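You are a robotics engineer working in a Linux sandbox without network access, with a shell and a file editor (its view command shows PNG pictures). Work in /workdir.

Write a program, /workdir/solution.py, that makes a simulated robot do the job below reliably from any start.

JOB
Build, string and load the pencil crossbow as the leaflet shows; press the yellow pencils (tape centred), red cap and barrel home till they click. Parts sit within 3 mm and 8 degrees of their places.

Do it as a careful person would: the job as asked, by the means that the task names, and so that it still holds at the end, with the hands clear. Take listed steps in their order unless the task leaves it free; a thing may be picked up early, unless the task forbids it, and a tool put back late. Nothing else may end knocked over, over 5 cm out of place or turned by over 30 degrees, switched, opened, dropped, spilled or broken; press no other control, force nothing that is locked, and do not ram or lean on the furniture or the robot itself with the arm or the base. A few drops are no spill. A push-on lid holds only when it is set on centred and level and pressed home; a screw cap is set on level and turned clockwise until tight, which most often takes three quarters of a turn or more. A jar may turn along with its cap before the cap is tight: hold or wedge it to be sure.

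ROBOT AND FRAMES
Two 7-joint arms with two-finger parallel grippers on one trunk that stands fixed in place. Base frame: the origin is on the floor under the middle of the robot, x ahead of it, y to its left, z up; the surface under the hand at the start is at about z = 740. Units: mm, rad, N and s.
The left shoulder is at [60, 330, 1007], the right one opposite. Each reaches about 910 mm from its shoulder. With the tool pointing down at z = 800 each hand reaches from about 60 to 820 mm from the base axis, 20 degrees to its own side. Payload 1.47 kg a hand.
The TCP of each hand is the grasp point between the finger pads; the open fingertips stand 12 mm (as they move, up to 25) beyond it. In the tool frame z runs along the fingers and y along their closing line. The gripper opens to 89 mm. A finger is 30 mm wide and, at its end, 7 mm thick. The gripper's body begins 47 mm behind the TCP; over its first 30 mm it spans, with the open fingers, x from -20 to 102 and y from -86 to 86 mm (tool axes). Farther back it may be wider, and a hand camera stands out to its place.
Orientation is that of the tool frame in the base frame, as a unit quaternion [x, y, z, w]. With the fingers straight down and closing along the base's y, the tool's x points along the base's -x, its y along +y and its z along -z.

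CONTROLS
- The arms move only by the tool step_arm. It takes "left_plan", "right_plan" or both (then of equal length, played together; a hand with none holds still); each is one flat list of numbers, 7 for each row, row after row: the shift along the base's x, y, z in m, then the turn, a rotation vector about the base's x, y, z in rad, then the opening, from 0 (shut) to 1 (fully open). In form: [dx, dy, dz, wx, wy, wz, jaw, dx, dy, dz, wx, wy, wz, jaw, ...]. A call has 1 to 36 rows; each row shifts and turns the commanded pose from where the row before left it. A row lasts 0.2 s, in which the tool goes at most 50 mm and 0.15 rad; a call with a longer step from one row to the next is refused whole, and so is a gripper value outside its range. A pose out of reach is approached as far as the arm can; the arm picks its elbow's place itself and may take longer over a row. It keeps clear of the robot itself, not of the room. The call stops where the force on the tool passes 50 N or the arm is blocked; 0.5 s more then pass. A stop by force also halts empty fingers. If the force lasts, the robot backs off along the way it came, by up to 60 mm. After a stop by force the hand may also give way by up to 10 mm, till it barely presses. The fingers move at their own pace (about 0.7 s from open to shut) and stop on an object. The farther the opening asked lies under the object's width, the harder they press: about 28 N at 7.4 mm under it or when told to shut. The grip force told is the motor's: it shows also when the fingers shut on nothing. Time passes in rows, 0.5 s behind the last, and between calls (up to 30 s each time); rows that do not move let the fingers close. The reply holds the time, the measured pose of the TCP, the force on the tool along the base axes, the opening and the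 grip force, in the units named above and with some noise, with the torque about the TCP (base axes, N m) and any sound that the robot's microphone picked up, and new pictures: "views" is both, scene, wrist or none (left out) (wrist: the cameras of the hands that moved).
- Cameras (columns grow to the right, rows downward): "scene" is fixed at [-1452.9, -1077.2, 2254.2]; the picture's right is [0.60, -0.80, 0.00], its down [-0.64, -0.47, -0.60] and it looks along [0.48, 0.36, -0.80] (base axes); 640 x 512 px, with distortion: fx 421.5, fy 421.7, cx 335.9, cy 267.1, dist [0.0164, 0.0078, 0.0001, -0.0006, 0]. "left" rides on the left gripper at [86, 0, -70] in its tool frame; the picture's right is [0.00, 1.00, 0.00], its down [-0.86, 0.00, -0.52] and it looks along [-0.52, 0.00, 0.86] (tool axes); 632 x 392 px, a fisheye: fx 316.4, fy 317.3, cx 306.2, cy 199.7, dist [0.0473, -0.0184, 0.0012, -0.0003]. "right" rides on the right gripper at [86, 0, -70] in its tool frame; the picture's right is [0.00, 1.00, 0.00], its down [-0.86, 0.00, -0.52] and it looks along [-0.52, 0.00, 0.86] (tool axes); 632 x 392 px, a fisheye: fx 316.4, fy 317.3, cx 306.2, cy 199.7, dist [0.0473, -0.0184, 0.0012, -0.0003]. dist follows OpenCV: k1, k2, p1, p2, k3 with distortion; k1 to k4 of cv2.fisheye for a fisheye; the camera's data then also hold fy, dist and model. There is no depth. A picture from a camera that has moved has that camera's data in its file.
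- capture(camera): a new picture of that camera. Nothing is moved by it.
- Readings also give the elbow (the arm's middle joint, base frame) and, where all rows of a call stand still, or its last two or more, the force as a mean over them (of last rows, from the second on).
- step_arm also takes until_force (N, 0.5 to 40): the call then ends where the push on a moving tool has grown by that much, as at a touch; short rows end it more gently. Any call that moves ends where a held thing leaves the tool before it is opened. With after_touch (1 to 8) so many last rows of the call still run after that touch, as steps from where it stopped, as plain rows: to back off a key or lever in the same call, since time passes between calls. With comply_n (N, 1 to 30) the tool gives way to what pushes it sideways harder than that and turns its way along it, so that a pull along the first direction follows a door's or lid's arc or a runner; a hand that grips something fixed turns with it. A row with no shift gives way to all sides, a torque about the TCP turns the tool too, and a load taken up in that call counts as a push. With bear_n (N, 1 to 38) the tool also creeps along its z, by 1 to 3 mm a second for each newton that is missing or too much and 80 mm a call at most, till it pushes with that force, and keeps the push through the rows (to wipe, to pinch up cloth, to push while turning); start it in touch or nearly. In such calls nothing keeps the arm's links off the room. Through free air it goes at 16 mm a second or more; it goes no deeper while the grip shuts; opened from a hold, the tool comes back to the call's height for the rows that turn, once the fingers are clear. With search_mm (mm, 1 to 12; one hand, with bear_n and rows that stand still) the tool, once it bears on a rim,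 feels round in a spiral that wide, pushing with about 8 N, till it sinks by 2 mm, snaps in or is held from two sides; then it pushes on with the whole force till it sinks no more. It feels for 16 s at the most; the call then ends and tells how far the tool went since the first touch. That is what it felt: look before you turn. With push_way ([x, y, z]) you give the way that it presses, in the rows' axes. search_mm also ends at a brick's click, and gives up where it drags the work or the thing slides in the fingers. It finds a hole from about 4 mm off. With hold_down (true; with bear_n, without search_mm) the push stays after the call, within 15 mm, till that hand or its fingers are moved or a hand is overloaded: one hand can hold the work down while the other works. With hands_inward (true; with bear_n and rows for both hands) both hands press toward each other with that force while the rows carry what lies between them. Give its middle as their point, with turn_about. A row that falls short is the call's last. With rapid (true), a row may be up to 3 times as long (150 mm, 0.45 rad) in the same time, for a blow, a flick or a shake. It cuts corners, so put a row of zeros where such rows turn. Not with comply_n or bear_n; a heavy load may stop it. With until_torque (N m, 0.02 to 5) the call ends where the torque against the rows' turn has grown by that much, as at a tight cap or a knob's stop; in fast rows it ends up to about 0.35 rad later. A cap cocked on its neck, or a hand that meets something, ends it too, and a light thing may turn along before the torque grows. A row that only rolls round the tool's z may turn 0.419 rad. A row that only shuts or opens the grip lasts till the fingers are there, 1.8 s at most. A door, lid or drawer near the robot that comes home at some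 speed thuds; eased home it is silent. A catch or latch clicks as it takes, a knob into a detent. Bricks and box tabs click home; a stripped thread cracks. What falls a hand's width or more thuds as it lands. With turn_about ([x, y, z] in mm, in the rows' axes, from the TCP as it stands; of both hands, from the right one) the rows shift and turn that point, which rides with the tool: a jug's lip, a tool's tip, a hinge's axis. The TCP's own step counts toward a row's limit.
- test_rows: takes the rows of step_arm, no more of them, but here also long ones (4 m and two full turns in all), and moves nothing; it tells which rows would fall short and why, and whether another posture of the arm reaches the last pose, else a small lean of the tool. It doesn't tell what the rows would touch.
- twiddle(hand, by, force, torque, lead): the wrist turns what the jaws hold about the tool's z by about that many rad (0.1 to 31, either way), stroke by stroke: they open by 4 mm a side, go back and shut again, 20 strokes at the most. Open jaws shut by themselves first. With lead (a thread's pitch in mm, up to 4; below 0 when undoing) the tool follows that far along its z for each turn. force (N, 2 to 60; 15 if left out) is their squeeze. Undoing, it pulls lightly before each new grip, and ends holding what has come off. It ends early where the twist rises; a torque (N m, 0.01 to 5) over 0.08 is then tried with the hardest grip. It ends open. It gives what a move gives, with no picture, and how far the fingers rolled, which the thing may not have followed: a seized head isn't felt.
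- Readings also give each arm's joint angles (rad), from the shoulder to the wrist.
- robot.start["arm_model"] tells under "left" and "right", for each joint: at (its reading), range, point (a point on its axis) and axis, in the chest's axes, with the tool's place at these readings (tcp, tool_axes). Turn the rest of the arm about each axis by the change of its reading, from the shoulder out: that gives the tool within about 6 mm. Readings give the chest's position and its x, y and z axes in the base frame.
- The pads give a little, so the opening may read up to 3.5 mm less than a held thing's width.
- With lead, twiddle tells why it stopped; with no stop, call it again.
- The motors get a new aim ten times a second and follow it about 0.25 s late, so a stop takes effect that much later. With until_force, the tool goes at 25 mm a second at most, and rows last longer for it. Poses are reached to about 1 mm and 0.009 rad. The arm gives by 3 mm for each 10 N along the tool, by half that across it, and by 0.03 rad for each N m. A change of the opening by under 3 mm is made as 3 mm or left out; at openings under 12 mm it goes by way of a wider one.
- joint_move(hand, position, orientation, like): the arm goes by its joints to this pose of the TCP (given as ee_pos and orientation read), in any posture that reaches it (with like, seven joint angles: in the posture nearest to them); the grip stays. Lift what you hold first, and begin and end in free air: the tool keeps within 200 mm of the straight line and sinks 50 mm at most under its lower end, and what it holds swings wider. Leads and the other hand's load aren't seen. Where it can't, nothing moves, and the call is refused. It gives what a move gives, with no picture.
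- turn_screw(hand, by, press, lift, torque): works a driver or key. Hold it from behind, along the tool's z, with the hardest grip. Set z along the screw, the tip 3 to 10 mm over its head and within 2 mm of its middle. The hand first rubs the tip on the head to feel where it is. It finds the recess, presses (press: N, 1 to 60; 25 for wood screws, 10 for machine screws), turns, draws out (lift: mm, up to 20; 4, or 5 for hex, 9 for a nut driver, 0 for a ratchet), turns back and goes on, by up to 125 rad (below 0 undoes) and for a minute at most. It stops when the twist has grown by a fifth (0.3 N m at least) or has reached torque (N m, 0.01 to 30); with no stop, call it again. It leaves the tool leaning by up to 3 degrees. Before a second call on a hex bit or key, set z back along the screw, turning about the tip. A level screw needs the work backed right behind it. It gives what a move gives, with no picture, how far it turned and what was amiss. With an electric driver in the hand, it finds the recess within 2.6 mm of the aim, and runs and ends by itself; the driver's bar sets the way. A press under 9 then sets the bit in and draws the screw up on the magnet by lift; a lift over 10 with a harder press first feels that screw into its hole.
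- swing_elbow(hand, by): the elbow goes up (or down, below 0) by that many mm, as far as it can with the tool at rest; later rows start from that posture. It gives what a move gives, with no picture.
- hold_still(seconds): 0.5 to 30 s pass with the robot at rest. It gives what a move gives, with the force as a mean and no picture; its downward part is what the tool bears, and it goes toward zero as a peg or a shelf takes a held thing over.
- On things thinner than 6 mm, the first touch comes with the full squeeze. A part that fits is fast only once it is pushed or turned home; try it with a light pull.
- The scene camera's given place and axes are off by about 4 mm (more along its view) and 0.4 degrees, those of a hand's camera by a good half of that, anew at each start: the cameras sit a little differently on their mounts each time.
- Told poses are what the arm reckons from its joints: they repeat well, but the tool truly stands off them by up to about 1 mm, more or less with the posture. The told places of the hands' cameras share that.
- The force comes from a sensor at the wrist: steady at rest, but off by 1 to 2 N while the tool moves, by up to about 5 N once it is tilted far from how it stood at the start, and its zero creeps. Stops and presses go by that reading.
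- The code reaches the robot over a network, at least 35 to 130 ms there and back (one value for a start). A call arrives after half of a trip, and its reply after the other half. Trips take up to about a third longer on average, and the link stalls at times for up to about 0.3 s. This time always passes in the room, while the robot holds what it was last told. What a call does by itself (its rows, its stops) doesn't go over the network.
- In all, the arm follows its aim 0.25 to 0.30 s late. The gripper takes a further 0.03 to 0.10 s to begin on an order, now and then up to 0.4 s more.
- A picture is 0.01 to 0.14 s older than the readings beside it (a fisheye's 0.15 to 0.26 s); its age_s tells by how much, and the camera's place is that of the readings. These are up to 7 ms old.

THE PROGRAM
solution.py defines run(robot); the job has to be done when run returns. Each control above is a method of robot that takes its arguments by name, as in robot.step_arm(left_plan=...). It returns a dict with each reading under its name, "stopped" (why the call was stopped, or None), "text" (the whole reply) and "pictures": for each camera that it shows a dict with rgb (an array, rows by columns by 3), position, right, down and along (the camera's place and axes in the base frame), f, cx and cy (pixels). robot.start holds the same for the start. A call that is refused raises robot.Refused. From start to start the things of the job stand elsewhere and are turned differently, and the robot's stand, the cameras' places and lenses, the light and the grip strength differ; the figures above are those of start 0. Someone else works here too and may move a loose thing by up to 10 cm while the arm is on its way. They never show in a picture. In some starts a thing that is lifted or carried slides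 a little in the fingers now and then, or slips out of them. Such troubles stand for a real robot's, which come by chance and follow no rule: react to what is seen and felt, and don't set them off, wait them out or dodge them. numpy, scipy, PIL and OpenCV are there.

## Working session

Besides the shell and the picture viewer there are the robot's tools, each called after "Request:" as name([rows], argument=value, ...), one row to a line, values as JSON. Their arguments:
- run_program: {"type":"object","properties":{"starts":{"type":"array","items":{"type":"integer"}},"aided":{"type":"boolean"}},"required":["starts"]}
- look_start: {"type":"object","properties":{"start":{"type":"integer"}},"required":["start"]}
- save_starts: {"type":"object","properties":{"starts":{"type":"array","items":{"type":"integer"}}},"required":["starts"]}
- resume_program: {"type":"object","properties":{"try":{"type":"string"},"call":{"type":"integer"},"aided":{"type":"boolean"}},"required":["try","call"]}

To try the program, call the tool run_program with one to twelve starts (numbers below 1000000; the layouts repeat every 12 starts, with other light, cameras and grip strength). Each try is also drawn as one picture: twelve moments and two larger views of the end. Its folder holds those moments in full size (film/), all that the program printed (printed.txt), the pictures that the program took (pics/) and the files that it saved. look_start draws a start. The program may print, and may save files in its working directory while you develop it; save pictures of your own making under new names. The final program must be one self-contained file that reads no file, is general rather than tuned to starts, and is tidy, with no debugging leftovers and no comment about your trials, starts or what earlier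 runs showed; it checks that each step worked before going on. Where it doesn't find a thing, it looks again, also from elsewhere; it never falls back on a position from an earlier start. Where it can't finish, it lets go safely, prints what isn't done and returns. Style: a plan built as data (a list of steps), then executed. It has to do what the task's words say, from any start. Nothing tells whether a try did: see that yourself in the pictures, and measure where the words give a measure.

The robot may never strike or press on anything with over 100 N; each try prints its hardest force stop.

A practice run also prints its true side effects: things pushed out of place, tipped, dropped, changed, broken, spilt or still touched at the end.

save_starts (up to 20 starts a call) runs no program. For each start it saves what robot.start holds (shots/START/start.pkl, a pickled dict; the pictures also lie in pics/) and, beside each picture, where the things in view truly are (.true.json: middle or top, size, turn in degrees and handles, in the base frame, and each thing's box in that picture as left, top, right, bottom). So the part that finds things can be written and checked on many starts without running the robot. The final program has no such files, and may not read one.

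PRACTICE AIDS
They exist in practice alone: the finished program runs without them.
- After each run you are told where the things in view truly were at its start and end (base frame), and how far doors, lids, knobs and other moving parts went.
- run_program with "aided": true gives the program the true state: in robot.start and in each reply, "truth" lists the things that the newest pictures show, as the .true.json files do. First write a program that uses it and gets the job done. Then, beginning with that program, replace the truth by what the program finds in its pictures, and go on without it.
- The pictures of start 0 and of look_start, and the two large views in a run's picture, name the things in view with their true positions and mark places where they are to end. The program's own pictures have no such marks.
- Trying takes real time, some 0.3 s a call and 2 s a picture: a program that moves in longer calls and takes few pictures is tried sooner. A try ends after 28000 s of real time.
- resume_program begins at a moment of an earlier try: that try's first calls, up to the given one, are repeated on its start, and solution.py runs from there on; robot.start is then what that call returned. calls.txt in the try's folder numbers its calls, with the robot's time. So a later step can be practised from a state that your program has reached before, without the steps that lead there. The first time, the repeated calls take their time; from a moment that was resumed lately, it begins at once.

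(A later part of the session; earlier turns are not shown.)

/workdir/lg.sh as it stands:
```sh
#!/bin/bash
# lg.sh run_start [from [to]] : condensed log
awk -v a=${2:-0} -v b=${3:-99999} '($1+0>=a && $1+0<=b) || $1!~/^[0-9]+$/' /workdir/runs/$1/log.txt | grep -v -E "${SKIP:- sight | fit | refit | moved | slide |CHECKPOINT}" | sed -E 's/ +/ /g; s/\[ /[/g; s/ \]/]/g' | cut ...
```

```bash
cd /workdir; SKIP=' sight | fit | refit | moved |CHECKPOINT' ./lg.sh 026_start120 382 967 | head -230
```

```text
 382 STEP thread_on right band 0 460.2
 393 studied band [530.26 201.39 746.56] tilt 180.0 yaw 58.0 0.67 ERR [0.26 0.39 0.56] true yaw -32.0 tilt 0
 393 choose band 3956 1142 67 19 right cost 1.71 w 21.8 open 32.8 drop 0.0 tip [-3.3 0. -2.09] lean 8>7 yaw -122>-4 seatcost 0.0
 397 last look [-0.37 0.1 -0. 0.01 0.01 -0.] 0.7 0.67
 402 picked [-0.13 -0.04 -0.18 -0.1 -0.21 -0.16] opening 20.9 width 21.8 force [0.1 -0.2 -0.3]
 406 hold 3.7 [-150. 50. 29.72] [451.59 290.26 793.51 -0.2 0.16 0. -135.]
 413 held [0.21 -0.37 0.09 -0.34 0.52 -0.12] [-6.8 0. 21.7]
 414 in hand [1.13 0.05 -0.16 -0. 0.01 -0.] 0.64 slid [1.06 0.04 -0.06 -0. 0.24 -0.] 0.64 ERR [0.91 -0.07 -0.9] true yaw 86.0 tilt 0
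 414 guides -0.26 [0.06 -0.02] [0.58, 0.31]
 416 touch [-0.03 0.01 -0.05 -0.26 -0.04 -0.1] True
 424 slide [-44.19 -0.63 0.06 -0.26 -0.15 -0.1] F [0. 0. 0.] M [-0.01 -0.02 0.01]
 425 slide [-43.06 -0.96 0.26 -0.26 -0.15 -0.1] F [0.09 0.11 -0.] M [-0.03 -0. 0.]
 426 slide [-41.96 -0.88 -0.24 -0.26 -0.15 -0.1] F [-0.1 -0.01 -0.1] M [0. -0.03 0.01]
 427 slide [-41. -0.32 -0.04 -0.26 -0.15 -0.1] F [-0.11 0.09 -0.1] M [-0.03 -0.02 0.02]
 428 slide [-40.08 -0.66 0.16 -0.26 -0.15 -0.1] F [0.39 0.23 -0.1] M [-0.03 0.05 0.01]
 429 slide [-39.28 -0.56 -0.04 -0.15 -0.15 -0.1] F [-1.17 1.02 -0.8] M [-0.02 0.03 0.03]
 430 slide [-38.61 -0.11 -0.64 -0.15 -0.15 -0.1] F [-2.41 1.54 -0.6] M [0.02 -0.03 0.04]
 431 slide [-38.55 -0.1 -0.64 -0.14 -0.03 0.01] F [-3.14 2. -0.4] M [-0. 0.05 0.05]
 432 slide [-38.51 0.11 -0.74 -0.14 0.08 0.13] F [-5.01 -0.03 0.4] M [0.04 0.04 0.03]
 432 jammed 0 0
 439 slide [-43.52 -0.68 0.86 -0.01 -0.03 0.23] F [0. 0. 0.] M [-0.02 -0.01 0.]
 440 slide [-42.76 -0.13 0.76 -0.01 -0.03 0.23] F [0.09 0.11 -0.] M [-0.02 0.01 0.01]
 441 slide [-42.13 -0.49 0.96 -0.01 -0.03 0.23] F [0.11 -0.19 -0.2] M [0.02 0.01 -0.]
 442 slide [-40.32 -0.67 0.36 -0.01 -0.03 0.23] F [-0.09 -0.11 -0.3] M [0. -0.02 0.]
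 443 slide [-39.67 0.08 0.36 -0.01 -0.03 0.23] F [0.11 -0.09 0.1] M [0. 0. 0.]
 444 slide [-39.59 -0.21 0.26 -0.01 0.09 0.35] F [-1.33 0.41 -0.4] M [0.03 0.06 0.01]
 445 slide [-38.95 -0.07 -0.34 -0.01 0.2 0.35] F [-2.91 0.11 -0.1] M [-0.01 0.04 0.02]
 446 slide [-38.89 -0.11 -0.34 -0.13 0.31 0.36] F [-2.92 0.21 -1.] M [-0.02 0.1 0.03]
 447 slide [-38.61 0.16 -0.64 -0.01 0.32 0.46] F [-4.32 0.21 0.2] M [-0.02 0.05 0.03]
 448 slide [-38.34 -0.06 -0.45 -0.12 0.43 0.58] F [-4.92 0.17 -0.6] M [-0.03 0.12 0.04]
 449 slide [-37.59 -0.81 -0.55 -0.12 0.43 0.58] F [-5.57 -0.57 -0.3] M [-0.01 0.12 0.03]
 449 jammed 0 0.7
 456 slide [-44.1 0.76 -0.75 0.17 0.44 -0.24] F [0. 0. 0.] M [0.01 -0.01 0.01]
 457 slide [-43.58 0.4 -0.55 0.17 0.44 -0.24] F [-0.12 0.29 -0.3] M [-0.03 -0.01 0.01]
 458 slide [-41.4 0.84 -0.35 0.17 0.44 -0.24] F [-0.01 0.1 -0.1] M [-0.02 -0. 0.02]
 459 slide [-40.67 0.39 -1.25 0.17 0.44 -0.24] F [-0.32 0.28 -0.] M [-0.04 -0.04 0.02]
 460 slide [-39.9 0.94 -1.25 0.17 0.44 -0.24] F [0.09 0.11 -0.1] M [-0. 0.02 0.01]
 461 slide [-38.65 0.22 -0.55 0.17 0.44 -0.24] F [-0.21 0.09 0.] M [-0.01 -0.02 0.01]
 462 slide [-38.31 0.4 -0.65 0.05 0.55 -0.23] F [-1.62 -1.21 0.1] M [-0. 0.05 -0.01]
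 463 slide [-38.35 0.26 -0.75 -0.07 0.66 -0.22] F [-3.49 -1.73 0.4] M [-0.06 0.06 -0.02]
 464 slide [-38.09 0.13 -0.85 0.05 0.77 -0.12] F [-4.8 -1.72 0.5] M [-0.05 0.06 -0.02]
 465 slide [-37.97 -0.07 -0.75 0.05 0.77 -0.12] F [-4.6 -1.61 0.8] M [-0.06 0.09 -0.01]
 466 slide [-37.45 -0.33 -0.65 0.06 0.78 -0.] F [-5.58 -1.97 0.7] M [0. 0.12 -0.02]
 466 jammed 0 -0.7
 473 slide [-43.64 1.05 -0.74 -0.16 -0.03 -0.22] F [0. 0. 0.] M [0. -0.02 0.03]
 474 slide [-42.12 0.85 -0.24 -0.16 -0.03 -0.22] F [-0.29 -0.22 0.1] M [0.02 -0.08 0.02]
 475 slide [-41.2 0.51 -0.24 -0.16 -0.03 -0.22] F [0.01 -0.1 0.1] M [0. -0.03 0.02]
 476 slide [-40.45 1.26 -1.04 -0.16 -0.03 -0.22] F [0.03 -0.5 0.1] M [0.05 -0.03 0.02]
 477 slide [-39.81 0.7 -0.74 -0.16 -0.03 -0.22] F [0.22 -0.29 0.] M [0.04 0.01 0.01]
 478 slide [-38.9 0.56 -0.44 -0.16 -0.03 -0.22] F [-0.27 -0.42 -0.1] M [0.03 0.02 -0.]
 479 slide [-38.7 0.63 -0.54 -0.27 -0.04 -0.21] F [-1.88 -1.83 0.1] M [0.01 0.04 -0.02]
 480 slide [-38.64 0.54 -0.64 -0.27 0.08 -0.1] F [-3.29 -1.82 0.7] M [-0.02 0.03 -0.03]
 481 slide [-38.24 0.52 -0.94 -0.39 0.07 -0.2] F [-3.78 -1.95 0.8] M [-0.01 0.09 -0.03]
 482 slide [-37.74 -0.24 -0.64 -0.39 0.19 -0.09] F [-4.7 -1.71 0.] M [0.01 0.06 -0.02]
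 483 slide [-37.63 -0.39 -0.64 -0.27 0.19 -0.09] F [-4.9 -1.63 0.9] M [-0.02 0.13 -0.01]
 484 slide [-37.57 -0.48 -0.64 -0.27 0.31 0.02] F [-6.21 -1.51 0.9] M [0. 0.13 -0.]
 484 jammed 0.8 0
 491 slide [-43.94 -1.19 0.26 -0.23 -0.16 0.37] F [0. 0. 0.] M [0.02 0. 0.01]
 492 slide [-43.31 -1.75 0.36 -0.23 -0.16 0.37] F [-0.31 0.18 -0.2] M [0. -0.03 0.01]
 493 slide [-42.35 -0.99 -0.64 -0.23 -0.16 0.37] F [-0.12 0.29 0.1] M [-0.03 -0. 0.02]
 494 slide [-40.84 -1.09 -0.54 -0.23 -0.16 0.37] F [-0.19 -0.21 -0.1] M [0.06 -0.02 0.01]
 495 slide [-40.32 -1.46 0.16 -0.23 -0.16 0.37] F [-0.4 -0.03 0.2] M [0.03 -0.05 0.01]
 496 slide [-38.92 -1.46 -0.44 -0.23 -0.16 0.37] F [-0.29 -0.12 -0.3] M [0.04 -0.03 -0.]
 497 slide [-38.29 -1.78 -0.24 -0.12 -0.15 0.36] F [-0.41 0.17 0.1] M [0.04 -0.01 0.01]
 498 slide [-37.87 -1.29 -0.34 -0.23 -0.04 0.36] F [-1.2 -0.08 -0.2] M [0.03 0.07 0.02]
 499 slide [-37.88 -1.24 -0.24 -0.11 -0.03 0.47] F [-2.98 1.11 -0.6] M [0.03 0.03 0.04]
 500 slide [-37.64 -0.97 -0.44 -0.23 0.08 0.48] F [-4.12 0.23 -0.1] M [0. 0.09 0.04]
 501 slide [-37.55 -0.76 -0.54 -0.22 0.08 0.59] F [-5.51 0.04 0.4] M [-0.01 0.1 0.04]
 501 jammed -0.8 0
 508 slide [-43.33 0.29 1.16 0.11 0.09 0.34] F [0. 0. 0.] M [-0. 0.01 0.02]
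 509 slide [-41.89 0.48 1.56 0.09 0.2 0.23] F [-0.29 -0.22 0.4] M [0.03 -0.05 0.02]
 510 slide [-41.42 0.21 1.66 0.1 0.09 0.23] F [-0.19 -0.21 0.3] M [0.03 -0.03 0.01]
 511 slide [-40.2 0.69 1.86 0.09 0.2 0.23] F [0.02 -0.3 0.1] M [0.04 0.01 0.01]
 512 slide [-39.23 -0.24 1.56 0.09 0.2 0.23] F [-0.07 -0.41 0.3] M [0.06 0. 0.01]
 513 slide [-39.2 0.02 1.56 -0.02 0.32 0.35] F [-2.42 -1.36 0.4] M [0.01 0.03 0.01]
 514 slide [-39.14 0.02 1.45 -0.02 0.43 0.35] F [-3.61 -1.44 0.4] M [0.03 0.06 0.01]
 515 slide [-39.2 0.13 1.45 -0.02 0.54 0.46] F [-4.63 -1.21 0.7] M [-0.01 0.09 0.02]
 516 slide [-39.1 0.14 1.35 -0.01 0.54 0.58] F [-5.83 -1.29 0.8] M [0.04 0.11 0.02]
 516 jammed 0 1.4
 523 slide [-43.99 -0.34 -1.54 0.18 0.09 -0.24] F [0. 0. 0.] M [0.09 0.03 -0.]
 524 slide [-43.43 0.2 -0.94 0.18 0.09 -0.24] F [-0.31 0.08 0.2] M [0.08 -0.01 -0.]
 525 slide [-42.51 0.01 -1.04 0.3 0.1 -0.25] F [-0.13 0.39 0.1] M [0.03 0.03 0.01]
 526 slide [-41.02 0.16 -1.54 0.18 0.09 -0.24] F [-0.29 -0.12 0.3] M [0.11 -0.01 -0.]
 527 slide [-40.58 -0.41 -1.34 0.18 0.09 -0.24] F [-0.22 0.29 0.1] M [0.05 -0.01 0.01]
 528 slide [-38.9 -0.1 -1.24 0.18 0.09 -0.24] F [-0.42 0.27 -0.1] M [0.05 -0.03 -0.]
 529 slide [-38.44 -0.87 -0.94 0.18 0.09 -0.24] F [-0.31 0.08 0.1] M [0.08 -0.01 -0.01]
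 530 slide [-38.18 -0.35 -1.34 0.18 0.09 -0.24] F [-2.38 -0.36 1.9] M [0.04 0.01 0.01]
 531 slide [-37.82 -0.42 -1.04 0.19 0.21 -0.12] F [-4. -0.16 1.1] M [0.04 0.02 -0.]
 532 slide [-37.66 -0.41 -0.94 0.18 0.32 -0.12] F [-5.27 -0.55 1.5] M [0.04 0.04 -0.01]
 532 jammed 0 -1.4
 539 slide [-44.1 0.52 -0.64 -0.16 0.2 -0.22] F [0. 0. 0.] M [0.03 -0.04 0.01]
 540 slide [-43.04 1.2 -0.54 -0.16 0.2 -0.22] F [0.01 -0.2 -0.6] M [0.05 -0.05 0.]
 541 slide [-41.9 0.57 -1.44 -0.16 0.2 -0.22] F [0.03 -0.4 -0.6] M [0.09 -0.03 -0.01]
 542 slide [-40.91 0.84 -1.14 -0.16 0.2 -0.22] F [0.01 -0.2 -0.4] M [0.06 -0.04 -0.]
 543 slide [-40.29 0.58 -0.84 -0.16 0.2 -0.22] F [0.11 -0.19 -0.4] M [0.05 -0.03 -0.01]
 544 slide [-38.68 0.48 -0.44 -0.16 0.2 -0.22] F [-0.07 -0.41 -0.2] M [0.08 -0.04 -0.01]
 545 slide [-38.16 0.12 -0.34 -0.16 0.2 -0.22] F [-0.18 -0.31 -0.5] M [0.05 -0.01 -0.]
 546 slide [-38.16 0.17 -0.94 -0.28 0.19 -0.21] F [-1.87 -2.03 0.9] M [0.03 0.01 -0.03]
 547 slide [-37.81 0.19 -1.24 -0.28 0.31 -0.21] F [-2.9 -1.6 0.6] M [-0. 0.02 -0.02]
 548 slide [-37.75 0.1 -1.15 -0.29 0.42 -0.21] F [-3.71 -1.55 0.7] M [0.02 0.08 -0.02]
 549 slide [-37.55 -0.07 -1.14 -0.49 0.18 0.03] F [-5.13 -1.24 0.7] M [0.03 0.04 -0.02]
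 549 jammed 1.5 0
 556 slide [-43.96 -1.53 -0.14 -0.35 0.19 0.48] F [0. 0. 0.] M [0.02 -0.08 0.01]
 557 slide [-42.56 -1.54 0.06 -0.35 0.19 0.48] F [0.52 -0.27 -0.1] M [0.05 0. -0.]
 558 slide [-42.03 -2.01 -0.04 -0.35 0.19 0.48] F [0.01 -0.1 -0.2] M [0.03 -0.07 0.]
 559 slide [-41.04 -1.84 -0.34 -0.35 0.19 0.48] F [0.31 -0.08 -0.1] M [0.03 -0.03 0.01]
 560 slide [-40.21 -2.29 -0.04 -0.35 0.19 0.48] F [-0.08 -0.31 -0.5] M [0.05 -0.07 0.]
 561 slide [-39.12 -2.01 -0.64 -0.35 0.19 0.48] F [0.1 0.01 0.1] M [0.01 -0.06 0.]
 562 slide [-38.05 -1.6 -0.24 -0.23 0.19 0.48] F [-1.17 1.02 -0.6] M [0.07 0. 0.02]
 563 slide [-37.96 -1.5 -0.14 -0.24 -0.04 0.25] F [-2.43 1.94 -1.] M [0.07 0.07 0.04]
 564 slide [-37.68 -1.23 -0.24 -0.36 -0.04 0.26] F [-2.53 0.43 -0.2] M [0.06 0.05 0.02]
 565 slide [-37.65 -0.92 -0.44 -0.35 0.08 0.37] F [-4.02 0.13 0.] M [0.08 0.05 0.03]
 566 slide [-37.55 -0.81 -0.54 -0.35 0.08 0.37] F [-5.23 0.25 0.4] M [0.09 0.07 0.03]
 566 jammed -1.5 0
 568 FAILURE the right band does not go on thread_on>mount>enter
 568 STEP thread_on right band 1 703.5
 582 lowered [0.11 0.12 -0.31 -0.12 -0. -0.11] touch
 594 studied band [405.68 -88.08 755.24] tilt 180.0 yaw -0.1 0.72 ERR [0.68 -0.08 0.24] true yaw -90.0 tilt 0
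 594 choose band 3956 2224 98 16 right cost 1.15 w 21.8 open 32.8 drop 0.0 tip [-3. 0. -4.] lean 0>0 yaw 180>176 seatcost 0.0
 600 last look [-0.53 0.7 -0. 0.01 0.02 0.01] 0.55 0.72
 607 picked [-0. -0.54 0.52 0.11 -0.46 0.38] opening 20.9 width 21.8 force [0.1 -0.2 -0.7]
 611 hold 3.2 [-150. 50. 29.7] [452.94 290.5 793.49 -0.2 0.17 0. -135.]
 617 held [-0.06 0.68 0.17 -0.19 0.42 0.12] [-8. -2.2 28.5]
 618 in hand [-1.49 -0.02 0. -0. -0.06 -0.] 0.64 slid [-1.6 -0.01 -0.22 0. -2.02 0.] 0.68 ERR [-0.92 0.44 -1.25] true yaw -94.0 tilt 1
 618 guides -0.49 [0.07 0.07] [0.72, 0.38]
 623 touch [-0.05 -0.29 -0.61 -0.24 0.06 -0.31] True
 631 slide [-43.37 -0.01 -0.43 0.34 -0.27 0.15] F [0. 0. 0.] M [0.02 -0.04 0.02]
 632 slide [-42.71 0.63 -0.13 0.34 -0.27 0.15] F [0.14 -0.59 0.1] M [0.1 -0.02 0.01]
 633 slide [-41.93 -0.73 -0.63 0.34 -0.27 0.15] F [0.31 -0.18 -0.2] M [0.04 0.01 0.02]
 634 slide [-40.54 -0.44 -1.03 0.34 -0.27 0.15] F [0.01 -0.1 0.1] M [0.06 -0.01 0.01]
 635 slide [-40.3 -0.24 -0.73 0.33 -0.16 -0.2] F [-1.36 0.92 -0.6] M [0.08 0.03 0.03]
 636 slide [-40.25 -0.03 -0.74 0.33 -0.04 -0.19] F [-3.32 0.31 -0.2] M [-0.01 0.05 0.03]
 637 slide [-40.25 0.07 -0.74 0.33 -0.04 -0.19] F [-4.38 -0.46 0.3] M [0.06 0.09 0.03]
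 638 slide [-40.19 0.07 -0.84 0.33 0.07 -0.08] F [-5.48 -0.42 0.7] M [0.05 0.13 0.03]
 639 slide [-39.88 -0.21 -0.74 0.33 0.07 -0.08] F [-6.57 -0.69 0.7] M [0.04 0.12 0.03]
 640 slide [-39.82 -0.14 -0.74 0.21 0.19 -0.08] F [-7.67 -2.35 1.7] M [0.01 0.13 0.01]
 641 slide [-39.72 -0.18 -0.74 0.1 0.18 -0.08] F [-8.97 -2.43 2.2] M [-0.01 0.11 -0.]
 642 slide [-38.56 -1.15 -0.64 -0.02 0.18 -0.08] F [-8.61 -3.41 1.4] M [0.01 0.14 -0.]
 643 slide [-37.18 -2.57 -0.74 -0.02 0.18 -0.08] F [-8.53 -3.21 1.2] M [-0.05 0.16 -0.]
 644 slide [-36.86 -2.85 -0.74 -0.02 0.18 -0.08] F [-9.17 -4.15 1.6] M [-0.01 0.15 -0.02]
 644 jammed 0 0
 651 slide [-43.94 -0. 1.06 -0.13 0.18 0.04] F [0. 0. 0.] M [0.03 0.02 0.01]
 652 slide [-43.38 0.03 0.36 -0.14 0.29 0.04] F [-1.12 0.23 -0.3] M [0.07 0.06 0.01]
 653 slide [-43.29 0.14 0.26 -0.14 0.29 0.04] F [-3.28 -0.39 0.2] M [0.06 0.06 -0.02]
 654 slide [-43.26 0.02 0.16 0.1 -0.05 0.15] F [-4.59 -0.37 0.4] M [0.04 0.07 -0.03]
 655 slide [-43.26 0.02 0.16 0.1 -0.05 0.15] F [-4.47 -0.56 0.5] M [0.08 0.07 -0.03]
 656 slide [-43.15 -0.07 0.16 0.1 -0.05 0.15] F [-5.48 -0.42 0.5] M [0.06 0.11 -0.04]
 657 slide [-42.99 -0.1 0.46 -0.02 0.06 0.15] F [-7.19 -2.13 1.4] M [0.01 0.14 -0.08]
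 658 slide [-41.98 -0.98 0.36 -0.13 0.18 0.15] F [-7.25 -2.73 0.6] M [0.01 0.16 -0.09]
 659 slide [-41.03 -1.73 0.16 -0.13 0.18 0.15] F [-7.25 -2.83 0.3] M [0.02 0.17 -0.1]
 660 slide [-40.52 -2.04 0.06 -0.25 0.17 0.15] F [-8.7 -3.72 1.3] M [-0.03 0.12 -0.12]
 661 slide [-39.83 -2.4 0.26 -0.25 0.29 0.15] F [-8.88 -3.93 1.2] M [-0.01 0.14 -0.13]
 662 slide [-39.08 -3.36 0.46 -0.25 0.29 0.15] F [-9.47 -4.16 1.6] M [-0.07 0.15 -0.14]
 662 jammed 0 0.7
 669 slide [-43.65 0.16 -0.84 -0.02 0.18 0.04] F [0. 0. 0.] M [0.1 0.03 0.01]
 670 slide [-42.37 0.53 -0.64 -0.02 0.18 0.04] F [-0.12 0.29 -0.] M [0.06 0. 0.01]
 671 slide [-41.92 -0.24 -1.34 -0.02 0.18 0.15] F [0.09 0.21 -0.] M [0.07 0.02 0.02]
 672 slide [-40.72 -0.27 -0.44 -0.02 0.18 0.04] F [0.09 0.21 -0.1] M [0.06 0.03 0.02]
 673 slide [-39.84 0.08 -1.24 -0.02 0.18 0.15] F [-0.04 0.6 -0.] M [-0. 0.01 0.03]
 674 slide [-39.47 -0.04 -1.04 -0.14 0.29 0.04] F [-2.18 -0.43 0.] M [0.01 0.08 -0.02]
 675 slide [-39.46 0.12 -1.04 -0.24 -0.06 0.04] F [-3.98 -0.53 -0.2] M [0.06 0.05 -0.03]
 676 slide [-39.4 0.09 -1.14 -0.36 0.05 0.15] F [-5. -0.19 0.1] M [0.01 0.09 -0.04]
 677 slide [-39.29 -0.01 -1.04 -0.36 0.05 0.15] F [-5.99 -0.35 0.8] M [0. 0.11 -0.06]
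 678 slide [-38.92 -0.18 -1.04 -0.36 0.17 0.15] F [-6.56 -0.89 0.8] M [0.06 0.14 -0.07]
 679 slide [-38.83 -0.08 -1.04 -0.36 0.17 0.15] F [-7.33 -1.43 1.2] M [-0.04 0.19 -0.09]
 680 slide [-38.46 -0.25 -1.04 -0.37 0.28 0.15] F [-8. -1.97 1.6] M [-0. 0.24 -0.11]
 681 slide [-36.56 -1.93 -0.84 -0.59 0.28 0.15] F [-7.85 -2.87 0.8] M [-0.02 0.16 -0.12]
 682 slide [-35.62 -2.57 -0.84 -0.59 0.28 0.15] F [-8.22 -3.39 0.9] M [-0.07 0.22 -0.14]
 683 slide [-34.63 -3.05 -0.94 -0.71 0.39 0.15] F [-9.53 -4.87 1.7] M [-0.05 0.2 -0.17]
 684 slide [-30.22 -3.36 -0.64 -0.59 0.16 0.04] F [-6.43 -3.08 0.5] M [-0.04 0.18 -0.12]
 685 slide [-29.1 -4.4 -0.74 -0.59 0.28 0.04] F [-8.37 -4.1 1.3] M [0.01 0.17 -0.15]
 685 jammed 0 -0.7
 687 FAILURE the right band does not go on thread_on>mount>enter
 687 STEP thread_on right band 2 862.6
 701 lowered [0.05 0.29 -0.41 0. 0. 0.] touch
 713 studied band [432.87 -57.75 755.37] tilt 180.0 yaw 176.7 0.65 ERR [0.87 0.25 0.37] true yaw -93.0 tilt 0
 713 choose band 3956 2224 95 16 right cost 1.10 w 21.8 open 32.8 drop 0.0 tip [-3. 0. -4.] lean 0>0 yaw 177>177 seatcost 0.0
 717 last look [-0.26 0.08 0. -0. 0.02 -0.02] 0.52 0.65
 724 picked [0.22 -0.05 0.15 -0.11 0.23 -0.01] opening 20.9 width 21.8 force [0.6 -0.6 -0.4]
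 728 hold 3.2 [-150. 50. 29.71] [452.17 290.8 793.51 -0.2 0.16 0. -135.]
 734 held [-0.56 0.45 0.31 -0.31 0.68 0.14] [-9.3 -1.4 35.3]
 735 FAILURE the jig is not where it was thread_on>mount>enter>sight_load
 735 STEP thread_on right band 3 922.1
 749 lowered [0.47 -0.12 -0.66 -0.11 -0. 0.] touch
 797 studied band [430.35 -58.21 755.38] tilt 180.0 yaw -2.7 0.64 ERR [0.35 -0.21 0.38] true yaw -93.0 tilt 0
 797 choose band 3956 2224 91 16 right cost 1.08 w 21.8 open 32.8 drop 0.0 tip [-3. 0. -4.] lean 0>0 yaw -3>3 seatcost 0.0
 803 last look [0.54 -0.27 0. 0.02 -0.02 -0.] 0.65 0.64
 810 picked [0.64 0.09 0.26 0.01 0.23 -0.1] opening 20.9 width 21.8 force [0. -0.9 0.1]
 814 hold 3.2 [-150. 50. 29.84] [452.11 288.86 793.61 -0.22 0.14 0. -135.]
 821 held [-0.27 -0.04 0.32 -0.26 0.79 0.14] [-11.3 -1.1 36.1]
 822 in hand [0.65 0.07 -0.07 -0. 0.03 0.] 0.59 slid [1.45 0.03 -0.89 0. 3.09 -0.] 0.69 ERR [1.55 0.22 -0.86] true yaw -87.0 tilt 0
 822 guides -0.35 [0.08 0.] [0.53, 0.35]
 826 touch [-0.14 -0.52 0.33 -0.11 0.27 -0.19] True
 834 slide [-43.89 0.22 0.27 0.11 0.15 0.38] F [0. 0. 0.] M [0.16 0. 0.02]
 835 slide [-42.69 0.16 0.07 0.11 0.15 0.38] F [-0.31 -0.18 -0.3] M [0.18 -0.05 0.02]
 836 slide [-41.71 -0.1 -0.33 0.11 0.15 0.27] F [-0.1 0.01 -0.2] M [0.15 -0.01 0.02]
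 837 slide [-41.19 0.29 0.17 0.11 0.15 0.38] F [0.09 -0.1 -0.2] M [0.15 0.01 0.02]
 838 slide [-39.59 0.2 0.07 0.11 0.15 0.38] F [-0.99 0.15 -0.4] M [0.13 -0.03 0.03]
 839 slide [-39.49 0.2 0.07 0.11 0.15 0.38] F [-0.89 0.15 -0.6] M [0.12 -0.03 0.03]
 840 slide [-39.23 0.28 -0.04 0.11 0.26 0.38] F [-2.72 -0.26 -1.] M [0.15 0.05 0.04]
 841 slide [-38.75 0.57 -0.45 0.12 0.38 0.5] F [-3.51 -0.12 -0.9] M [0.15 0.09 0.04]
 842 slide [-38.55 0.66 -0.75 0.12 0.38 0.5] F [-4.33 -0.38 -0.2] M [0.13 0.06 0.04]
 843 slide [-38.45 0.68 -0.75 -0.11 0.38 0.61] F [-6.4 -1.77 1.2] M [0.1 0.11 0.04]
 844 slide [-38.49 0.69 -0.86 -0.11 0.5 0.73] F [-7.7 -1.81 1.3] M [0.11 0.12 0.04]
 845 slide [-38.45 0.28 -1.06 -0.11 0.61 0.73] F [-8.59 -1.46 1.2] M [0.09 0.14 0.04]
 846 slide [-37.03 -0.2 -0.86 -0.11 0.5 0.62] F [-6.98 -1.34 -0.3] M [0.11 0.09 0.04]
 847 slide [-35.77 -0.96 -0.66 -0.11 0.5 0.62] F [-6.87 -1.25 -0.6] M [0.09 0.08 0.03]
 848 slide [-34.91 -0.95 -0.87 -0.22 0.61 0.62] F [-8.65 -2.76 1.4] M [0.08 0.13 0.01]
 849 slide [-33.35 -1.83 -0.57 -0.22 0.61 0.62] F [-8.76 -2.95 0.8] M [0.09 0.15 0.02]
 850 slide [-31.76 -2.26 -0.88 -0.33 0.85 0.62] F [-10.83 -4.25 1.4] M [0.05 0.16 -0.]
 851 slide [-29.99 -2.96 -0.98 -0.33 0.85 0.5] F [-10.87 -4.95 1.6] M [0.08 0.2 0.01]
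 852 slide [-26.7 -5.28 -0.88 -0.44 0.85 0.5] F [-11.04 -6.34 1.] M [0.03 0.17 -0.]
 854 slide [-31.04 -1.75 -0.87 -0.33 0.73 -0.42] F [0. 0. 0.] M [0.04 0.13 0.01]
 855 slide [-29.77 -1.67 -0.78 -0.44 0.85 -0.3] F [-1.89 -1.38 0.6] M [0.03 0.16 0.01]
 856 slide [-27.7 -2.15 -0.88 -0.55 0.85 -0.3] F [-3.92 -3.25 2.1] M [-0.03 0.14 0.01]
 857 slide [-25.39 -2.89 -0.79 -0.55 0.97 -0.19] F [-4.43 -3.42 2.5] M [-0.02 0.19 0.03]
 858 slide [-21.5 -4.74 -0.89 -0.78 0.98 -0.19] F [-3.73 -4.87 1.7] M [-0.02 0.18 0.03]
 872 FAILURE the jig is not where it was thread_on>verify>examine
 872 STEP thread_on right band 4 1094.9
 917 studied band [337.03 118.39 797.4] tilt 3.1 yaw 4.4 0.8 ERR [0.03 0.39 0.4] true yaw -86.0 tilt 3
 923 verify right band [-26.28 -0.14 0.75 -2.12 1.15 -2.11] [0.15, 0.68] [0.52, 1.5] ERR [0.1 0.42 0.35] true yaw -86.0 tilt 3
 923 choose band 3956 1326 5 5 right cost 0.40 w 21.8 open 32.8 drop 0.0 tip [-3. 0. -7.] lean 0>0 yaw 6>6 seatcost 0.0
 929 last look [1.44 -0.04 -0. -0. -0. -0.01] 0.63 0.0
 936 picked [0.02 -0.19 -0.01 -0.35 0.1 0.02] opening 21.6 width 21.8 force [0.3 -1. 0.]
 936 hold 3.3 [-150. 50. 29.89] [452.6 287.78 793.66 -0.23 0.13 0. -135.]
 943 held [-0.61 -0.81 0.41 -0.16 0.8 0.24] [-11.7 -1.7 36.6]
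 944 slide [-25.03 -0.16 0. 0.46 -0.02 -0.02] F [0. 0. 0.] M [0.16 -0.03 0.04]
 945 slide [-24.83 -0.05 -0.22 0.25 0.33 0.21] F [-6.73 -2.56 1.7] M [0.15 0.07 0.04]
 946 slide [-24.25 0.05 -0.32 0.14 0.45 0.21] F [-9.98 -3.7 3.] M [0.15 0.08 0.04]
 947 slide [-21.28 -1.53 -0.54 0.04 0.69 0.32] F [-12.02 -4.88 2.6] M [0.12 0.13 0.04]
```

```bash
cd /workdir; cat src/g_grasp.py
```

```text
# ---------------------------------------------------------------- choosing a grip

# Pairs of faces to grip by: their middle, the axis across them, their distance and their half sizes.
# A part is built in only by the pairs that close along its y.
FACES = {
    "saddle": [((0, 0, 9.75), 1, 28, (14, 0, 9.75))],
    "cap": [((0, 0, 4.6), 1, 34.2, (17.1, 0, 4.6)), ((19.05, 0, 7.55), 0, 72.3, (0, 7.4, 3))],
    "band": [((0, 0, 0), 1, 21.8, (7.1, 0, 6.1)), ((0, 0, 0), 0, 14.2, (0, 10.9, 6.1))],
    "peg": [((0, 0, 0), 1, 21.7, (12.8, 0, 6.1)), ((-8.25, 0, 12.25), 0, 71.9, (0, 4.65, 8.5))],
    "tip": [((0, 0, 0), 1, 23, (11.5, 0, 6.7)), ((0, 0, 0), 0, 23, (0, 11.5, 6.7)), ((5, 0, 0), 2, 13.4, (6, 11.5, 0))],
    "yellow": [((x, 0, 0), 1, 8, (12, 0, 1.5)) for x in (-72, 72, -75, 75, -58, 58, 0)],
    "green": [((x, 0, 0), 1, 8, (12, 0, 1.5)) for x in (15, 8, 22, -50, -72)],
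    "barrel": [((x, 0, 0), 1, 8, (12, 0, 1.5)) for x in (0, 3, 25)],
    "dart": [((-19, 0, 0), 1, 3, (12, 0, 1))],
}
MOST_LEAN = 62
APPROACH = 35.0
RELEASE = 6.0
SQUASH = {"tip": 0.35}  # the share of its width by which a part may give in a grip

Grip = collections.namedtuple("Grip", "tool width cost")
# The poses that a part has to be held in, the last being where it is let go, from at most `drop` above it.
Seat = collections.namedtuple("Seat", "poses hands drop cost")
Choice = collections.namedtuple("Choice", "cost arm part T grip opening seat drop")


@functools.lru_cache(None)
def grips(kind, final):
    """Tool poses in a part's frame. They cost more the less of the faces the pads cover."""
    found = []
    depths = (5, 4, 3.5, 3, 2.3) if kind in RODS else (7, 5.5, 4, 2.5, 1, -0.5, -2, -4)
    sides = (0,) if kind in RODS + ("saddle",) else (0, 3, -3, 6, -6, 10, -10)
    for rank, (centre, axis, width, half) in enumerate(FACES[kind]):
        if final and axis != 1:
            continue
        y, end = np.eye(3)[axis], fingertip(width)
        face = centre + np.unique(grid(1, 1, 1, step=0.25) * half, axis=0)
        for sign, pitch in itertools.product((1, -1), np.arange(0, 360, 7.5)):
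            z = apply(turn(y, pitch), EX if axis == 2 else -EZ)
            base = pose(np.c_[np.cross(sign * y, z), sign * y, z], centre)
            local = apply(inverse(base), face)
            for depth, side in itertools.product(depths, sides):
                covered = np.mean((np.abs(local[:, 0] - side) < 14.2) & (local[:, 2] < depth - 1.2))
                if covered > 0.3:
                    cost = 2.5 * (1 - covered) + 0.04 * abs(side) + 0.1 * rank + (5 - depth) / width * (kind in RODS)
                    tape_unseen = kind == "yellow" and apply(inverse(base), np.zeros(3))[0] < -20
                    found.append(Grip(base @ shift(side, 0, depth - end), width, cost + 1.5 * tape_unseen))
    return found


def release_opening(width):
    return max(width + RELEASE, 14.0)


def effort(hand, tools, drop=0.0):
    """How awkward each of many tool poses is for a hand, and how far its last joint is turned in them."""
    lean = np.degrees(np.arccos(np.clip(-tools[:, 2, 2], -1, 1)))
    wrist = tools[:, :3, 3] - WRIST * tools[:, :3, 2] - SHOULDER[hand]
    stretch, roll = np.linalg.norm(wrist, axis=1), wrap(heading(tools[:, :3, 0].T) - heading(wrist.T))
    cost = (lean / 25) ** 2 + (np.maximum(stretch - 660, 0) / 55) ** 2 + ramp(np.abs(roll), 145, 165)
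    lowest = (tools[:, 2, :3] @ palm(30).corners.T).min(1) + tools[:, 2, 3] + drop
    return np.where((lean > MOST_LEAN) | (stretch > REACH) | (lowest < TABLE), np.inf, cost), roll


def choose(cell, part, seats, options, symmetries=None, usable=lambda index: True):
    """The best hand and grip with which to take a part and bring it to one of the seats, or None."""
    tools, widths, costs = (np.array(column) for column in zip(*options))
    poses = [part.T @ S for S in symmetries or SYMMETRIES[part.kind]]
    ranked = []
    for h, hand in enumerate(HANDS):
        for p, T in enumerate(poses):
            taking, roll = effort(hand, T @ tools)
            for failed in cell.spoilt:
                taking += 2 * (np.abs((T @ tools - failed)[:, :3] * [30, 30, 30, 1]).max((1, 2)) < 4)
            index = np.flatnonzero(taking < np.inf)
            for s, seat in enumerate(seats):
                if hand in seat.hands:
                    placing, last_roll = effort(hand, seat.poses[-1] @ tools[index], seat.drop)
                    turning = np.abs(last_roll - roll[index]) / (120 if part.kind == "tip" else 400)
                    total = costs[index] + taking[index] + 1.5 * placing + turning + seat.cost
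                    ranked.append(np.c_[total, np.tile([h, p, s], (len(index), 1)), index][total < np.inf])
    ranked = np.vstack(ranked + [np.zeros((0, 5))])

    @functools.lru_cache(None)
    def take(h, p, g):
        """The further cost of the opening and the room at the part, and that opening."""
        arm, T = cell.arms[HANDS[h]], raised(poses[p] @ tools[g], 1.5 * (part.kind in RODS))
        best = None
        for extra, play in ((0, 11), (0.3, 7), (0.8, 4.5)):
            opening = min(max(widths[g] + play, 14), FULL_OPENING)
            room = cell.room(arm, T, opening, 3, alone=True)
            if room > 1 and all(cell.room(arm, T @ shift(z=-back), opening, 3, alone=True) > 1 for back in (12, 24, APPROACH)):
                best = min(best or (np.inf,), (extra + 0.3 * (3 - room), opening))
            if room >= 3:
                break
        if best and cell.room(arm, T, widths[g], 3, without=[part], alone=True) > 1.6 * (part.kind in RODS):
            if all(arm.chain.posture(U) is not None for U in (T, T @ shift(z=-APPROACH))):
                return best
        return None

    @functools.lru_cache(None)
    def put(h, s, g):
        """The further cost of the drop and the room at the seat, and that drop."""
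        arm, held = cell.arms[HANDS[h]], [T @ tools[g] for T in seats[s].poses]
        for drop in np.arange(0, seats[s].drop + 0.1):
            room = 3
            for T in held[::-1]:
                room = cell.room(arm, raised(T, drop), release_opening(widths[g]), room, without=[part], alone=True) if room > 0 else room
            if room > (0.3 if drop else 1):
                if all(arm.chain.posture(T) is not None for T in held + [raised(held[0], 30)]):
                    return 0.25 * drop + 0.3 * (3 - room) * (drop == 0), drop
                break
        return None

    best = None
    for cost, *indices in ranked[np.argsort(ranked[:, 0])]:
        if best and cost > best.cost - 0.05 or put.cache_info().currsize > 2500:
            break
        h, p, s, g = map(int, indices)
        if take(h, p, g) and put(h, s, g):
            cost += take(h, p, g)[0] + put(h, s, g)[0]
            if (best is None or cost < best.cost) and usable(s):
                best = Choice(cost, cell.arms[HANDS[h]], part, poses[p], options[g], take(h, p, g)[1], seats[s], put(h, s, g)[1])
    log("   choose", part.kind, len(options), len(ranked), take.cache_info().currsize, put.cache_info().currsize, DESCRIBE(best))
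    return best


# ---------------------------------------------------------------- taking and letting go

def last_look(cell, arm, part, T):
    """How far sideways a part lies from the pose at which it is about to be gripped."""
    view, screens = arm.look(), cell.bodies([part])
    seen, rod = Part(part.kind, T, (1, 1, 1, 0.003, 0.003, 0.003)), part.kind in RODS
    align(seen, [view], apply(pose(T[:3, :3]), grid(0, 4, 0)) if rod else grid(4, 4, 0), screens, most=None)
    for _ in range(2):
        fit([seen], [view], (3, 2, 1.5), screens, settle=False)
        ray = seen.middle() - view.eye()
        seen.T = shift(*ray * (T - seen.T)[2, 3] / ray[2]) @ seen.T
    offset = (seen.T - T)[:3, 3]
    log("   last look", rel(T, seen.T), round(seen.score, 2), round(part.score, 2))
    if seen.score < 0.5 * part.score or np.linalg.norm(offset) > 5:
        raise Failure(f"the {part.kind} is not where it was")
    return offset - rod * T[:3, 0] * (offset @ T[:3, 0])


def pick(cell, choice, lift=30):
    """Grips a part, after a last look at it, and lifts it."""
    arm, part, grip = choice.arm, choice.part, choice.grip
    cell.travel(arm, choice.T @ grip.tool @ shift(z=-APPROACH), choice.opening)
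    target = shift(*last_look(cell, arm, part, choice.T)) @ choice.T @ grip.tool
    if not arm.move(target @ shift(z=-9), mm=5, until_force=3):
        arm.move(target, mm=1.5, until_force=3, rest=1)
    short = inverse(target) @ arm.tool()
    if short[2, 3] > -2.2:
        arm.settle(target @ shift(z=min(short[2, 3], 0) * bool(arm.rig.reply["stopped"])), 0.35)
        arm.set_jaw(0)
    log("   picked", rel(target, arm.tool()), "opening", arm.opening(), "width", grip.width, "force", arm.force())
    play = min(2.5, grip.width / 2)
    if arm.jaw or not -max(play, SQUASH.get(part.kind, 0) * grip.width) < arm.opening() - grip.width < play:
        cell.spoilt.append(target)
        arm.set_jaw(choice.opening)
        arm.move(target @ shift(z=-APPROACH), mm=10)
        raise Failure(f"the fingers did not get hold of the {part.kind}")
    miss = (inverse(arm.tool()) @ target)[:3, 3]
    arm.load, arm.width = Part(part.kind, shift(miss[0], 0, miss[2]) @ inverse(grip.tool), hand=arm.hand), grip.width
    cell.loose.remove(part)
    if lift:
        start = arm.tool()
        stopped = arm.move(raised(start, 12), mm=3, until_force=6)
        cell.check_load(arm)
        if stopped and arm.tool()[2, 3] < start[2, 3] + 8:
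            arm.move(start, mm=3)
            let_go(cell, arm)
            raise Failure(f"the {part.kind} is stuck")
        arm.lift(lift - 12)
        cell.check_load(arm)


def let_go(cell, arm):
    """Opens the fingers a little and draws them up. Gives the part, where it was left."""
    cell.check_load(arm)
    part, arm.load = Part(arm.load.kind, arm.tool() @ arm.load.T), None
    cell.loose.append(part)
    arm.set_jaw(release_opening(arm.width))
    arm.lift(APPROACH)
    return part


def holding(arm, T):
    """The tool pose that puts the load at a pose."""
    return T @ inverse(arm.load.T)


def sight_load(cell, arm):
    """Finds the jig, and how the load sits in the fingers, in one picture. Gives that view."""
    view, load = arm.look(), arm.load
    if not cell.refit("jig", [view], [load]) and not cell.refit("jig", [view], [load], reach=12):
        raise Failure("the jig is not where it was")
    steady = Part(load.kind, load.T, (0.8, 0.15, 0.25, 0.002, 0.004, 0.002), arm.hand)
    if load.kind not in RODS:
        align(steady, [view], grid(2, 0, 0, step=0.25), most=None)
    fit([steady], [view], (3, 2, 1.5), settle=False)
    pivot, slid = shift(z=fingertip(arm.width) - 5), []
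    for pitch in (0, 5, -5, 11, -11, 18, -18, 26, -26):
        slid.append(Part(load.kind, pivot @ turn(EY, pitch) @ inverse(pivot) @ load.T, (3, 0.15, 1.5, 0.002, 0.05, 0.002), arm.hand))
        slid[-1].agreement = align(slid[-1], [view], grid(10, 0, 8) + [0, 0, 3], most=None)
    slid = [fit([part], [view], (4, 3, 2, 1.5), settle=False) for part in sorted(slid, key=lambda part: -part.agreement)[:3]]
    for part in slid:
        distance, degrees = apart(pivot, part.T @ inverse(load.T) @ pivot)
        part.merit = part.score - 0.015 * distance - 0.005 * degrees
    slid = max(slid, key=lambda part: part.merit)
    log("   in hand", rel(load.T, steady.T), round(steady.score, 2), "slid", rel(load.T, slid.T), round(slid.score, 2), TRUTH(Part(load.kind, arm.tool() @ steady.T)))
    best = slid if slid.merit > steady.score + 0.09 else steady
    if best.score < 0.9 * LEAST_SCORE["peg" if load.kind in RODS else load.kind]:
        raise Failure(f"the {load.kind} does not sit in the fingers as it should")
    arm.load = best
    return view


def lower(cell, arm, T, below=1.0):
    """Sets the load down gently at a pose, or on whatever it meets before."""
    target = holding(arm, T)
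    if not arm.move(raised(target, 7), mm=3, until_force=4):
        arm.settle(raised(target, 7))
        arm.move(raised(target, -below), mm=1, until_force=2)
    log("   lowered", rel(T, arm.tool() @ arm.load.T), arm.rig.reply["stopped"] and "touch")
    cell.check_load(arm)


# ---------------------------------------------------------------- setting a part down to take it anew

def free_places(cell, part):
    """Two places on the tray with room around them, the better first."""
    tray = cell.furniture["tray"]
    places = apply(tray.T, grid(60, 90, 0, step=15) + [0, 0, BOARD])
    things = [apply(b.T, b.shape.skin) for b in cell.loose if b is not part]
    things = np.vstack(things + [apply(tray.T, np.vstack(tray.shape.pieces[1:]))])
    room = np.linalg.norm(places[:, None, :2] - things[:, :2], axis=2).min(1)
    stretch = np.linalg.norm(places[:, None, :2] - [s[:2] for s in SHOULDER.values()], axis=2).max(1)
    places = places[np.argsort(0.1 * stretch - np.minimum(room, 80))]
    return [places[0], next(place for place in places if np.linalg.norm(place - places[0]) > 70)]


def resting_on(kind, R, place):
    """The pose of a part that touches a level top, with its middle over a place."""
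    R = pose(R[:3, :3])
    return shift(*place - np.r_[apply(R, SHAPES[kind].centre)[:2], apply(R, SHAPES[kind].corners)[:, 2].min()]) @ R


def staging_seats(cell, part):
    """Seats from which a part could be taken better: upright, about to fall upright, or at least nearer to upright."""
    tilt = min(angle(part.T[:3, :3] @ S[:3, 2], EZ) for S in SYMMETRIES[part.kind])
    stands = [(np.eye(4), 0)] + [(turn(axis, a), 1 + (a / 14) ** 2) for axis in (EX, EY) for a in (-27, -14, 14, 27) if tilt > 40]
    stands += [(R, 25) for R in resting_attitudes(part.kind) if 40 < angle(R[:3, 2], EZ) < tilt - 30 and part.kind not in RODS]
    seats = []
    for (rank, place), (R, cost), yaw in itertools.product(enumerate(free_places(cell, part)), stands, range(0, 360, 30)):
        T = resting_on(part.kind, turn(EZ, yaw) @ R, place)
        if clearance(Part(part.kind, raised(T, 4)), cell.bodies([part]), 3) >= 3:
            seats.append(Seat([T], HANDS, 0, cost + 0.3 * rank))
    return seats


def set_down(cell, arm, T):
    cell.travel(arm, holding(arm, raised(T, 20)))
    lower(cell, arm, T, 3)
    return let_go(cell, arm)


def restage(cell, part, seat):
    """Moves a part to where it can be taken for its seat."""
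    @functools.lru_cache(None)
    def leads_on(index):
        T = seats[index].poses[0]
        if seats[index].cost > 20:
            return True
        foot = np.r_[apply(T, part.shape.centre)[:2], Part(part.kind, T).heights()[0]]
        staged = Part(part.kind, resting_on(part.kind, turn(EZ, heading(T[:3, 0])), foot))
        cell.loose[cell.loose.index(part)] = staged
        onward = choose(cell, staged, [seat], grips(part.kind, True))
        cell.loose[cell.loose.index(staged)] = part
        return onward is not None and onward.cost < 5

    seats = staging_seats(cell, part)
    choice = choose(cell, part, seats, grips(part.kind, False), usable=leads_on)
    if choice is None:
        cell.misses += 1
        raise Failure(f"the {part.kind} can't be gripped as it lies")
    pick(cell, choice)
    return set_down(cell, choice.arm, choice.seat.poses[0])


def fetch(cell, part, seat):
    """Takes a loose part with a grip that suits its seat, setting it down on the way if need be."""
    for attempt in range(5):
        choice = choose(cell, part, [seat], grips(part.kind, True))
        if choice and (choice.cost < 6 + 2 * attempt or part.kind == "tip"):
            pick(cell, choice)
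            return choice
        if part.kind == "tip":
            break
        part = cell.locate(part.kind, seat.hands, restage(cell, part, seat).middle())
    raise Failure(f"no grip on the {part.kind} suits its seat")


# ---------------------------------------------------------------- the tips and their string
#
# A string that is pinched against a tip's side ends up wound round the bow. So a tip is only taken for building in
# where it stands with the string running straight out between the fingers.

RING = np.array([-5.45, 0, 18.8])
STRING = 150.0  # from ring to ring when it is straight but not stretched
HANG = 170.0  # from the ring of a held tip down to the foot of the one that hangs from it
LANDING, WAITING = (-78, -58, JIG_TOP), (-133, -63, JIG_TOP)  # where the second tip stands on the jig, at first and turned


def twin(cell, part):
    other = next((other for other in cell.bodies([part]) if other.kind == "tip"), None)
    if other is None:
        raise Failure("the other tip was not found")
    return other


def upright(part):
    return angle(part.T[:3, 2], EZ) < 20


def ring_at(R, point):
    """The pose of a tip whose ring is at a point."""
    return pose(R[:3, :3], point - R[:3, :3] @ RING)


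def string_way(part, other):
    """The heading of the straight line to the other tip, counted from a tip's mouth."""
    return heading(apply(inverse(part.T) @ other.T, RING) - RING)


def arc(centre, bearings, slope, length):
    """Points round a centre, from bearing to bearing, at a slope above it."""
    legs = [np.linspace(a, a + wrap(b - a), 2 + int(abs(wrap(b - a)) / 25)) for a, b in zip(bearings, bearings[1:])]
    return [centre + apply(turn(EZ, b) @ turn(EY, -slope), [length, 0, 0]) for b in np.concatenate(legs)]


def carry_slowly(cell, arm, poses):
    """Carries the load through poses along straight legs, so that the string is led."""
    path = [lifted(arm.hand, holding(arm, T), 0) for T in poses[:-1]] + [holding(arm, poses[-1])]
    if not cell.follow(arm, path, 4, mm=14, rad=0.09):
        turned = lifted(arm.hand, pose(path[0][:3, :3], arm.tool()[:3, 3]), arm.tool()[2, 3] + 20)
        joints = arm.chain.posture(turned)
        if joints is None or not arm.swing(turned, joints) or not cell.follow(arm, path, 2, mm=14, rad=0.09):
            raise Failure("the string can't be led that way")


def lead(cell, arm, bearings, slope, T):
    """Leads the held tip round the mounted one to a pose, facing it, with the string straight and above the work."""
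    anchor = apply(twin(cell, arm.load).T, RING)
    bearings = [heading(apply(arm.tool() @ arm.load.T, RING) - anchor)] + [heading(cell.jig()[:3, 0]) + b for b in bearings]
    carry_slowly(cell, arm, [ring_at(turn(EZ, heading(anchor - p)), p) for p in arc(anchor, bearings, slope, STRING - 3)] + [T])


def stand_twin(cell, arm, R, place):
    """Lets the loose tip hang from the held one, which rights it and frees its string, and stands it on a place."""
    other, held = twin(cell, arm.load), arm.tool() @ arm.load.T
    ring, high = apply(other.T, RING), TABLE + 95 + HANG
    rising = [np.r_[apply(held, RING)[:2], max(ring[2] + 75, held[2, 3] + 25)], ring + 120 * EZ, np.r_[ring[:2], high]]
    rising += 20 * unit((place - ring) * [1, 1, 0])
    above = lifted(arm.hand, holding(arm, ring_at(R, np.r_[place[:2], high])), 0) @ arm.load.T
    carry_slowly(cell, arm, [ring_at(held, point) for point in rising] + [above])
    other.T = ring_at(np.eye(4), place + 25.5 * EZ)
    arm.play(arm.still(12))
    arm.move(holding(arm, ring_at(R, place + (HANG - 25) * EZ)), mm=6, rest=2)
    cell.check_load(arm)
    return other


def spread_out(cell, arm, R, place):
    """Lays the held tip down well away from the loose one, however short that one hangs."""
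    way = unit(arm.tool()[:3, 0] * [1, 1, 0])
    T = resting_on("tip", R, place - 70 * way)
    carry_slowly(cell, arm, [ring_at(R, place + 50 * way + HANG * EZ), raised(T, 40)])
    lower(cell, arm, T, 3)
    twin(cell, let_go(cell, arm)).T = resting_on("tip", np.eye(4), place + 20 * way)
    cell.combed = None


def comb(cell, arm):
    """Stands the loose tip on the tray, and lays the held one down behind its shut end."""
    R, place = arm.tool() @ arm.load.T, apply(cell.furniture["tray"].T, [0, 0, BOARD])
    other, yaw, views = stand_twin(cell, arm, R, place), stance(arm.tool())[6], []
    for bearings in ((yaw - 60, yaw - 60), (yaw - 60, yaw + 60)):
        carry_slowly(cell, arm, [ring_at(R, point) for point in arc(apply(other.T, RING), bearings, 62, 120)])
        views.append(arm.look())
    found = cell.make_out(other, views, 45)
    log("   stood", found and (found.middle() - place, round(angle(found.T[:3, 2], EZ)), round(heading(found.T[:3, 0])), round(found.score, 2), TRUTH(found)))
    if found is None or not upright(found) or found.heights()[0] > place[2] + 5:
        return spread_out(cell, arm, R, place)
    other.T, behind = found.T, heading(found.T[:3, 0]) + 172
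    ring = apply(other.T, RING)
    T = resting_on("tip", R, np.r_[arc(ring, (behind, behind), 0, 95)[0][:2], place[2]])
    points = arc(ring, (yaw + 60, behind), 62, 125) + arc(ring, (behind, behind), 35, 122)
    carry_slowly(cell, arm, [ring_at(R, point) for point in points] + [raised(T, 40)])
    lower(cell, arm, T, 3)
    let_go(cell, arm)
    cell.combed = other.middle()


def waiting_pose(cell, part):
    """The second tip's pose on the jig, facing the mounted one."""
    place = apply(cell.jig(), WAITING)
    return resting_on("tip", turn(EZ, heading(apply(twin(cell, part).T, RING) - place)), place)


def set_waiting(cell, arm):
    """Stands the second tip on the jig, having drawn the string off the shut end of the first."""
    T = waiting_pose(cell, arm.load)
    lead(cell, arm, (190, 171), 30, raised(T, 15))
    lower(cell, arm, T, 3)
    cell.combed = let_go(cell, arm).middle()


def pin_grips(part, other):
    """Grips on an upright tip's pin, with which it can be turned while its string passes under the fingertips."""
    grasp = shift(RING[0], 0, 14) @ turn(EZ, string_way(part, other))
    leans = [(0, 0)] + [(toward, 10) for toward in range(0, 360, 60)]
    return [Grip(grasp @ leaning(yaw, *lean) @ shift(z=-fingertip(6)), 6.2, abs(np.sin(np.radians(yaw))))
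            for yaw in range(0, 360, 15) for lean in leans]


def take_by_pin(cell, part):
    choice = choose(cell, part, [Seat([waiting_pose(cell, part)], HANDS, 0, 0)], pin_grips(part, twin(cell, part)))
    if choice:
        pick(cell, choice, 55)
    return choice and choice.arm


def take_anyhow(cell, parts):
    """Takes whichever of the loose tips is the easier to hold over the tray as it lies, if possible clear of its string."""
    place, choices = apply(cell.furniture["tray"].T, [0, 0, BOARD + 25]), []
    for part, other in (parts, parts[::-1]):
        string = unit(apply(inverse(part.T) @ other.T, RING) - RING)
        options = [grip._replace(cost=grip.cost + 1 + abs(grip.tool[:3, 1] @ string)) for grip in grips("tip", False)]
        options += pin_grips(part, other) * bool(upright(part))
        choices.append(choose(cell, part, [Seat([resting_on("tip", part.T, place)], HANDS, 0, 0)], options))
    choice = min(filter(None, choices), key=lambda c: c.cost, default=None)
    if choice is None:
        cell.misses += 1
        raise Failure("neither tip can be gripped as it lies")
    pick(cell, choice)
    return choice.arm
```

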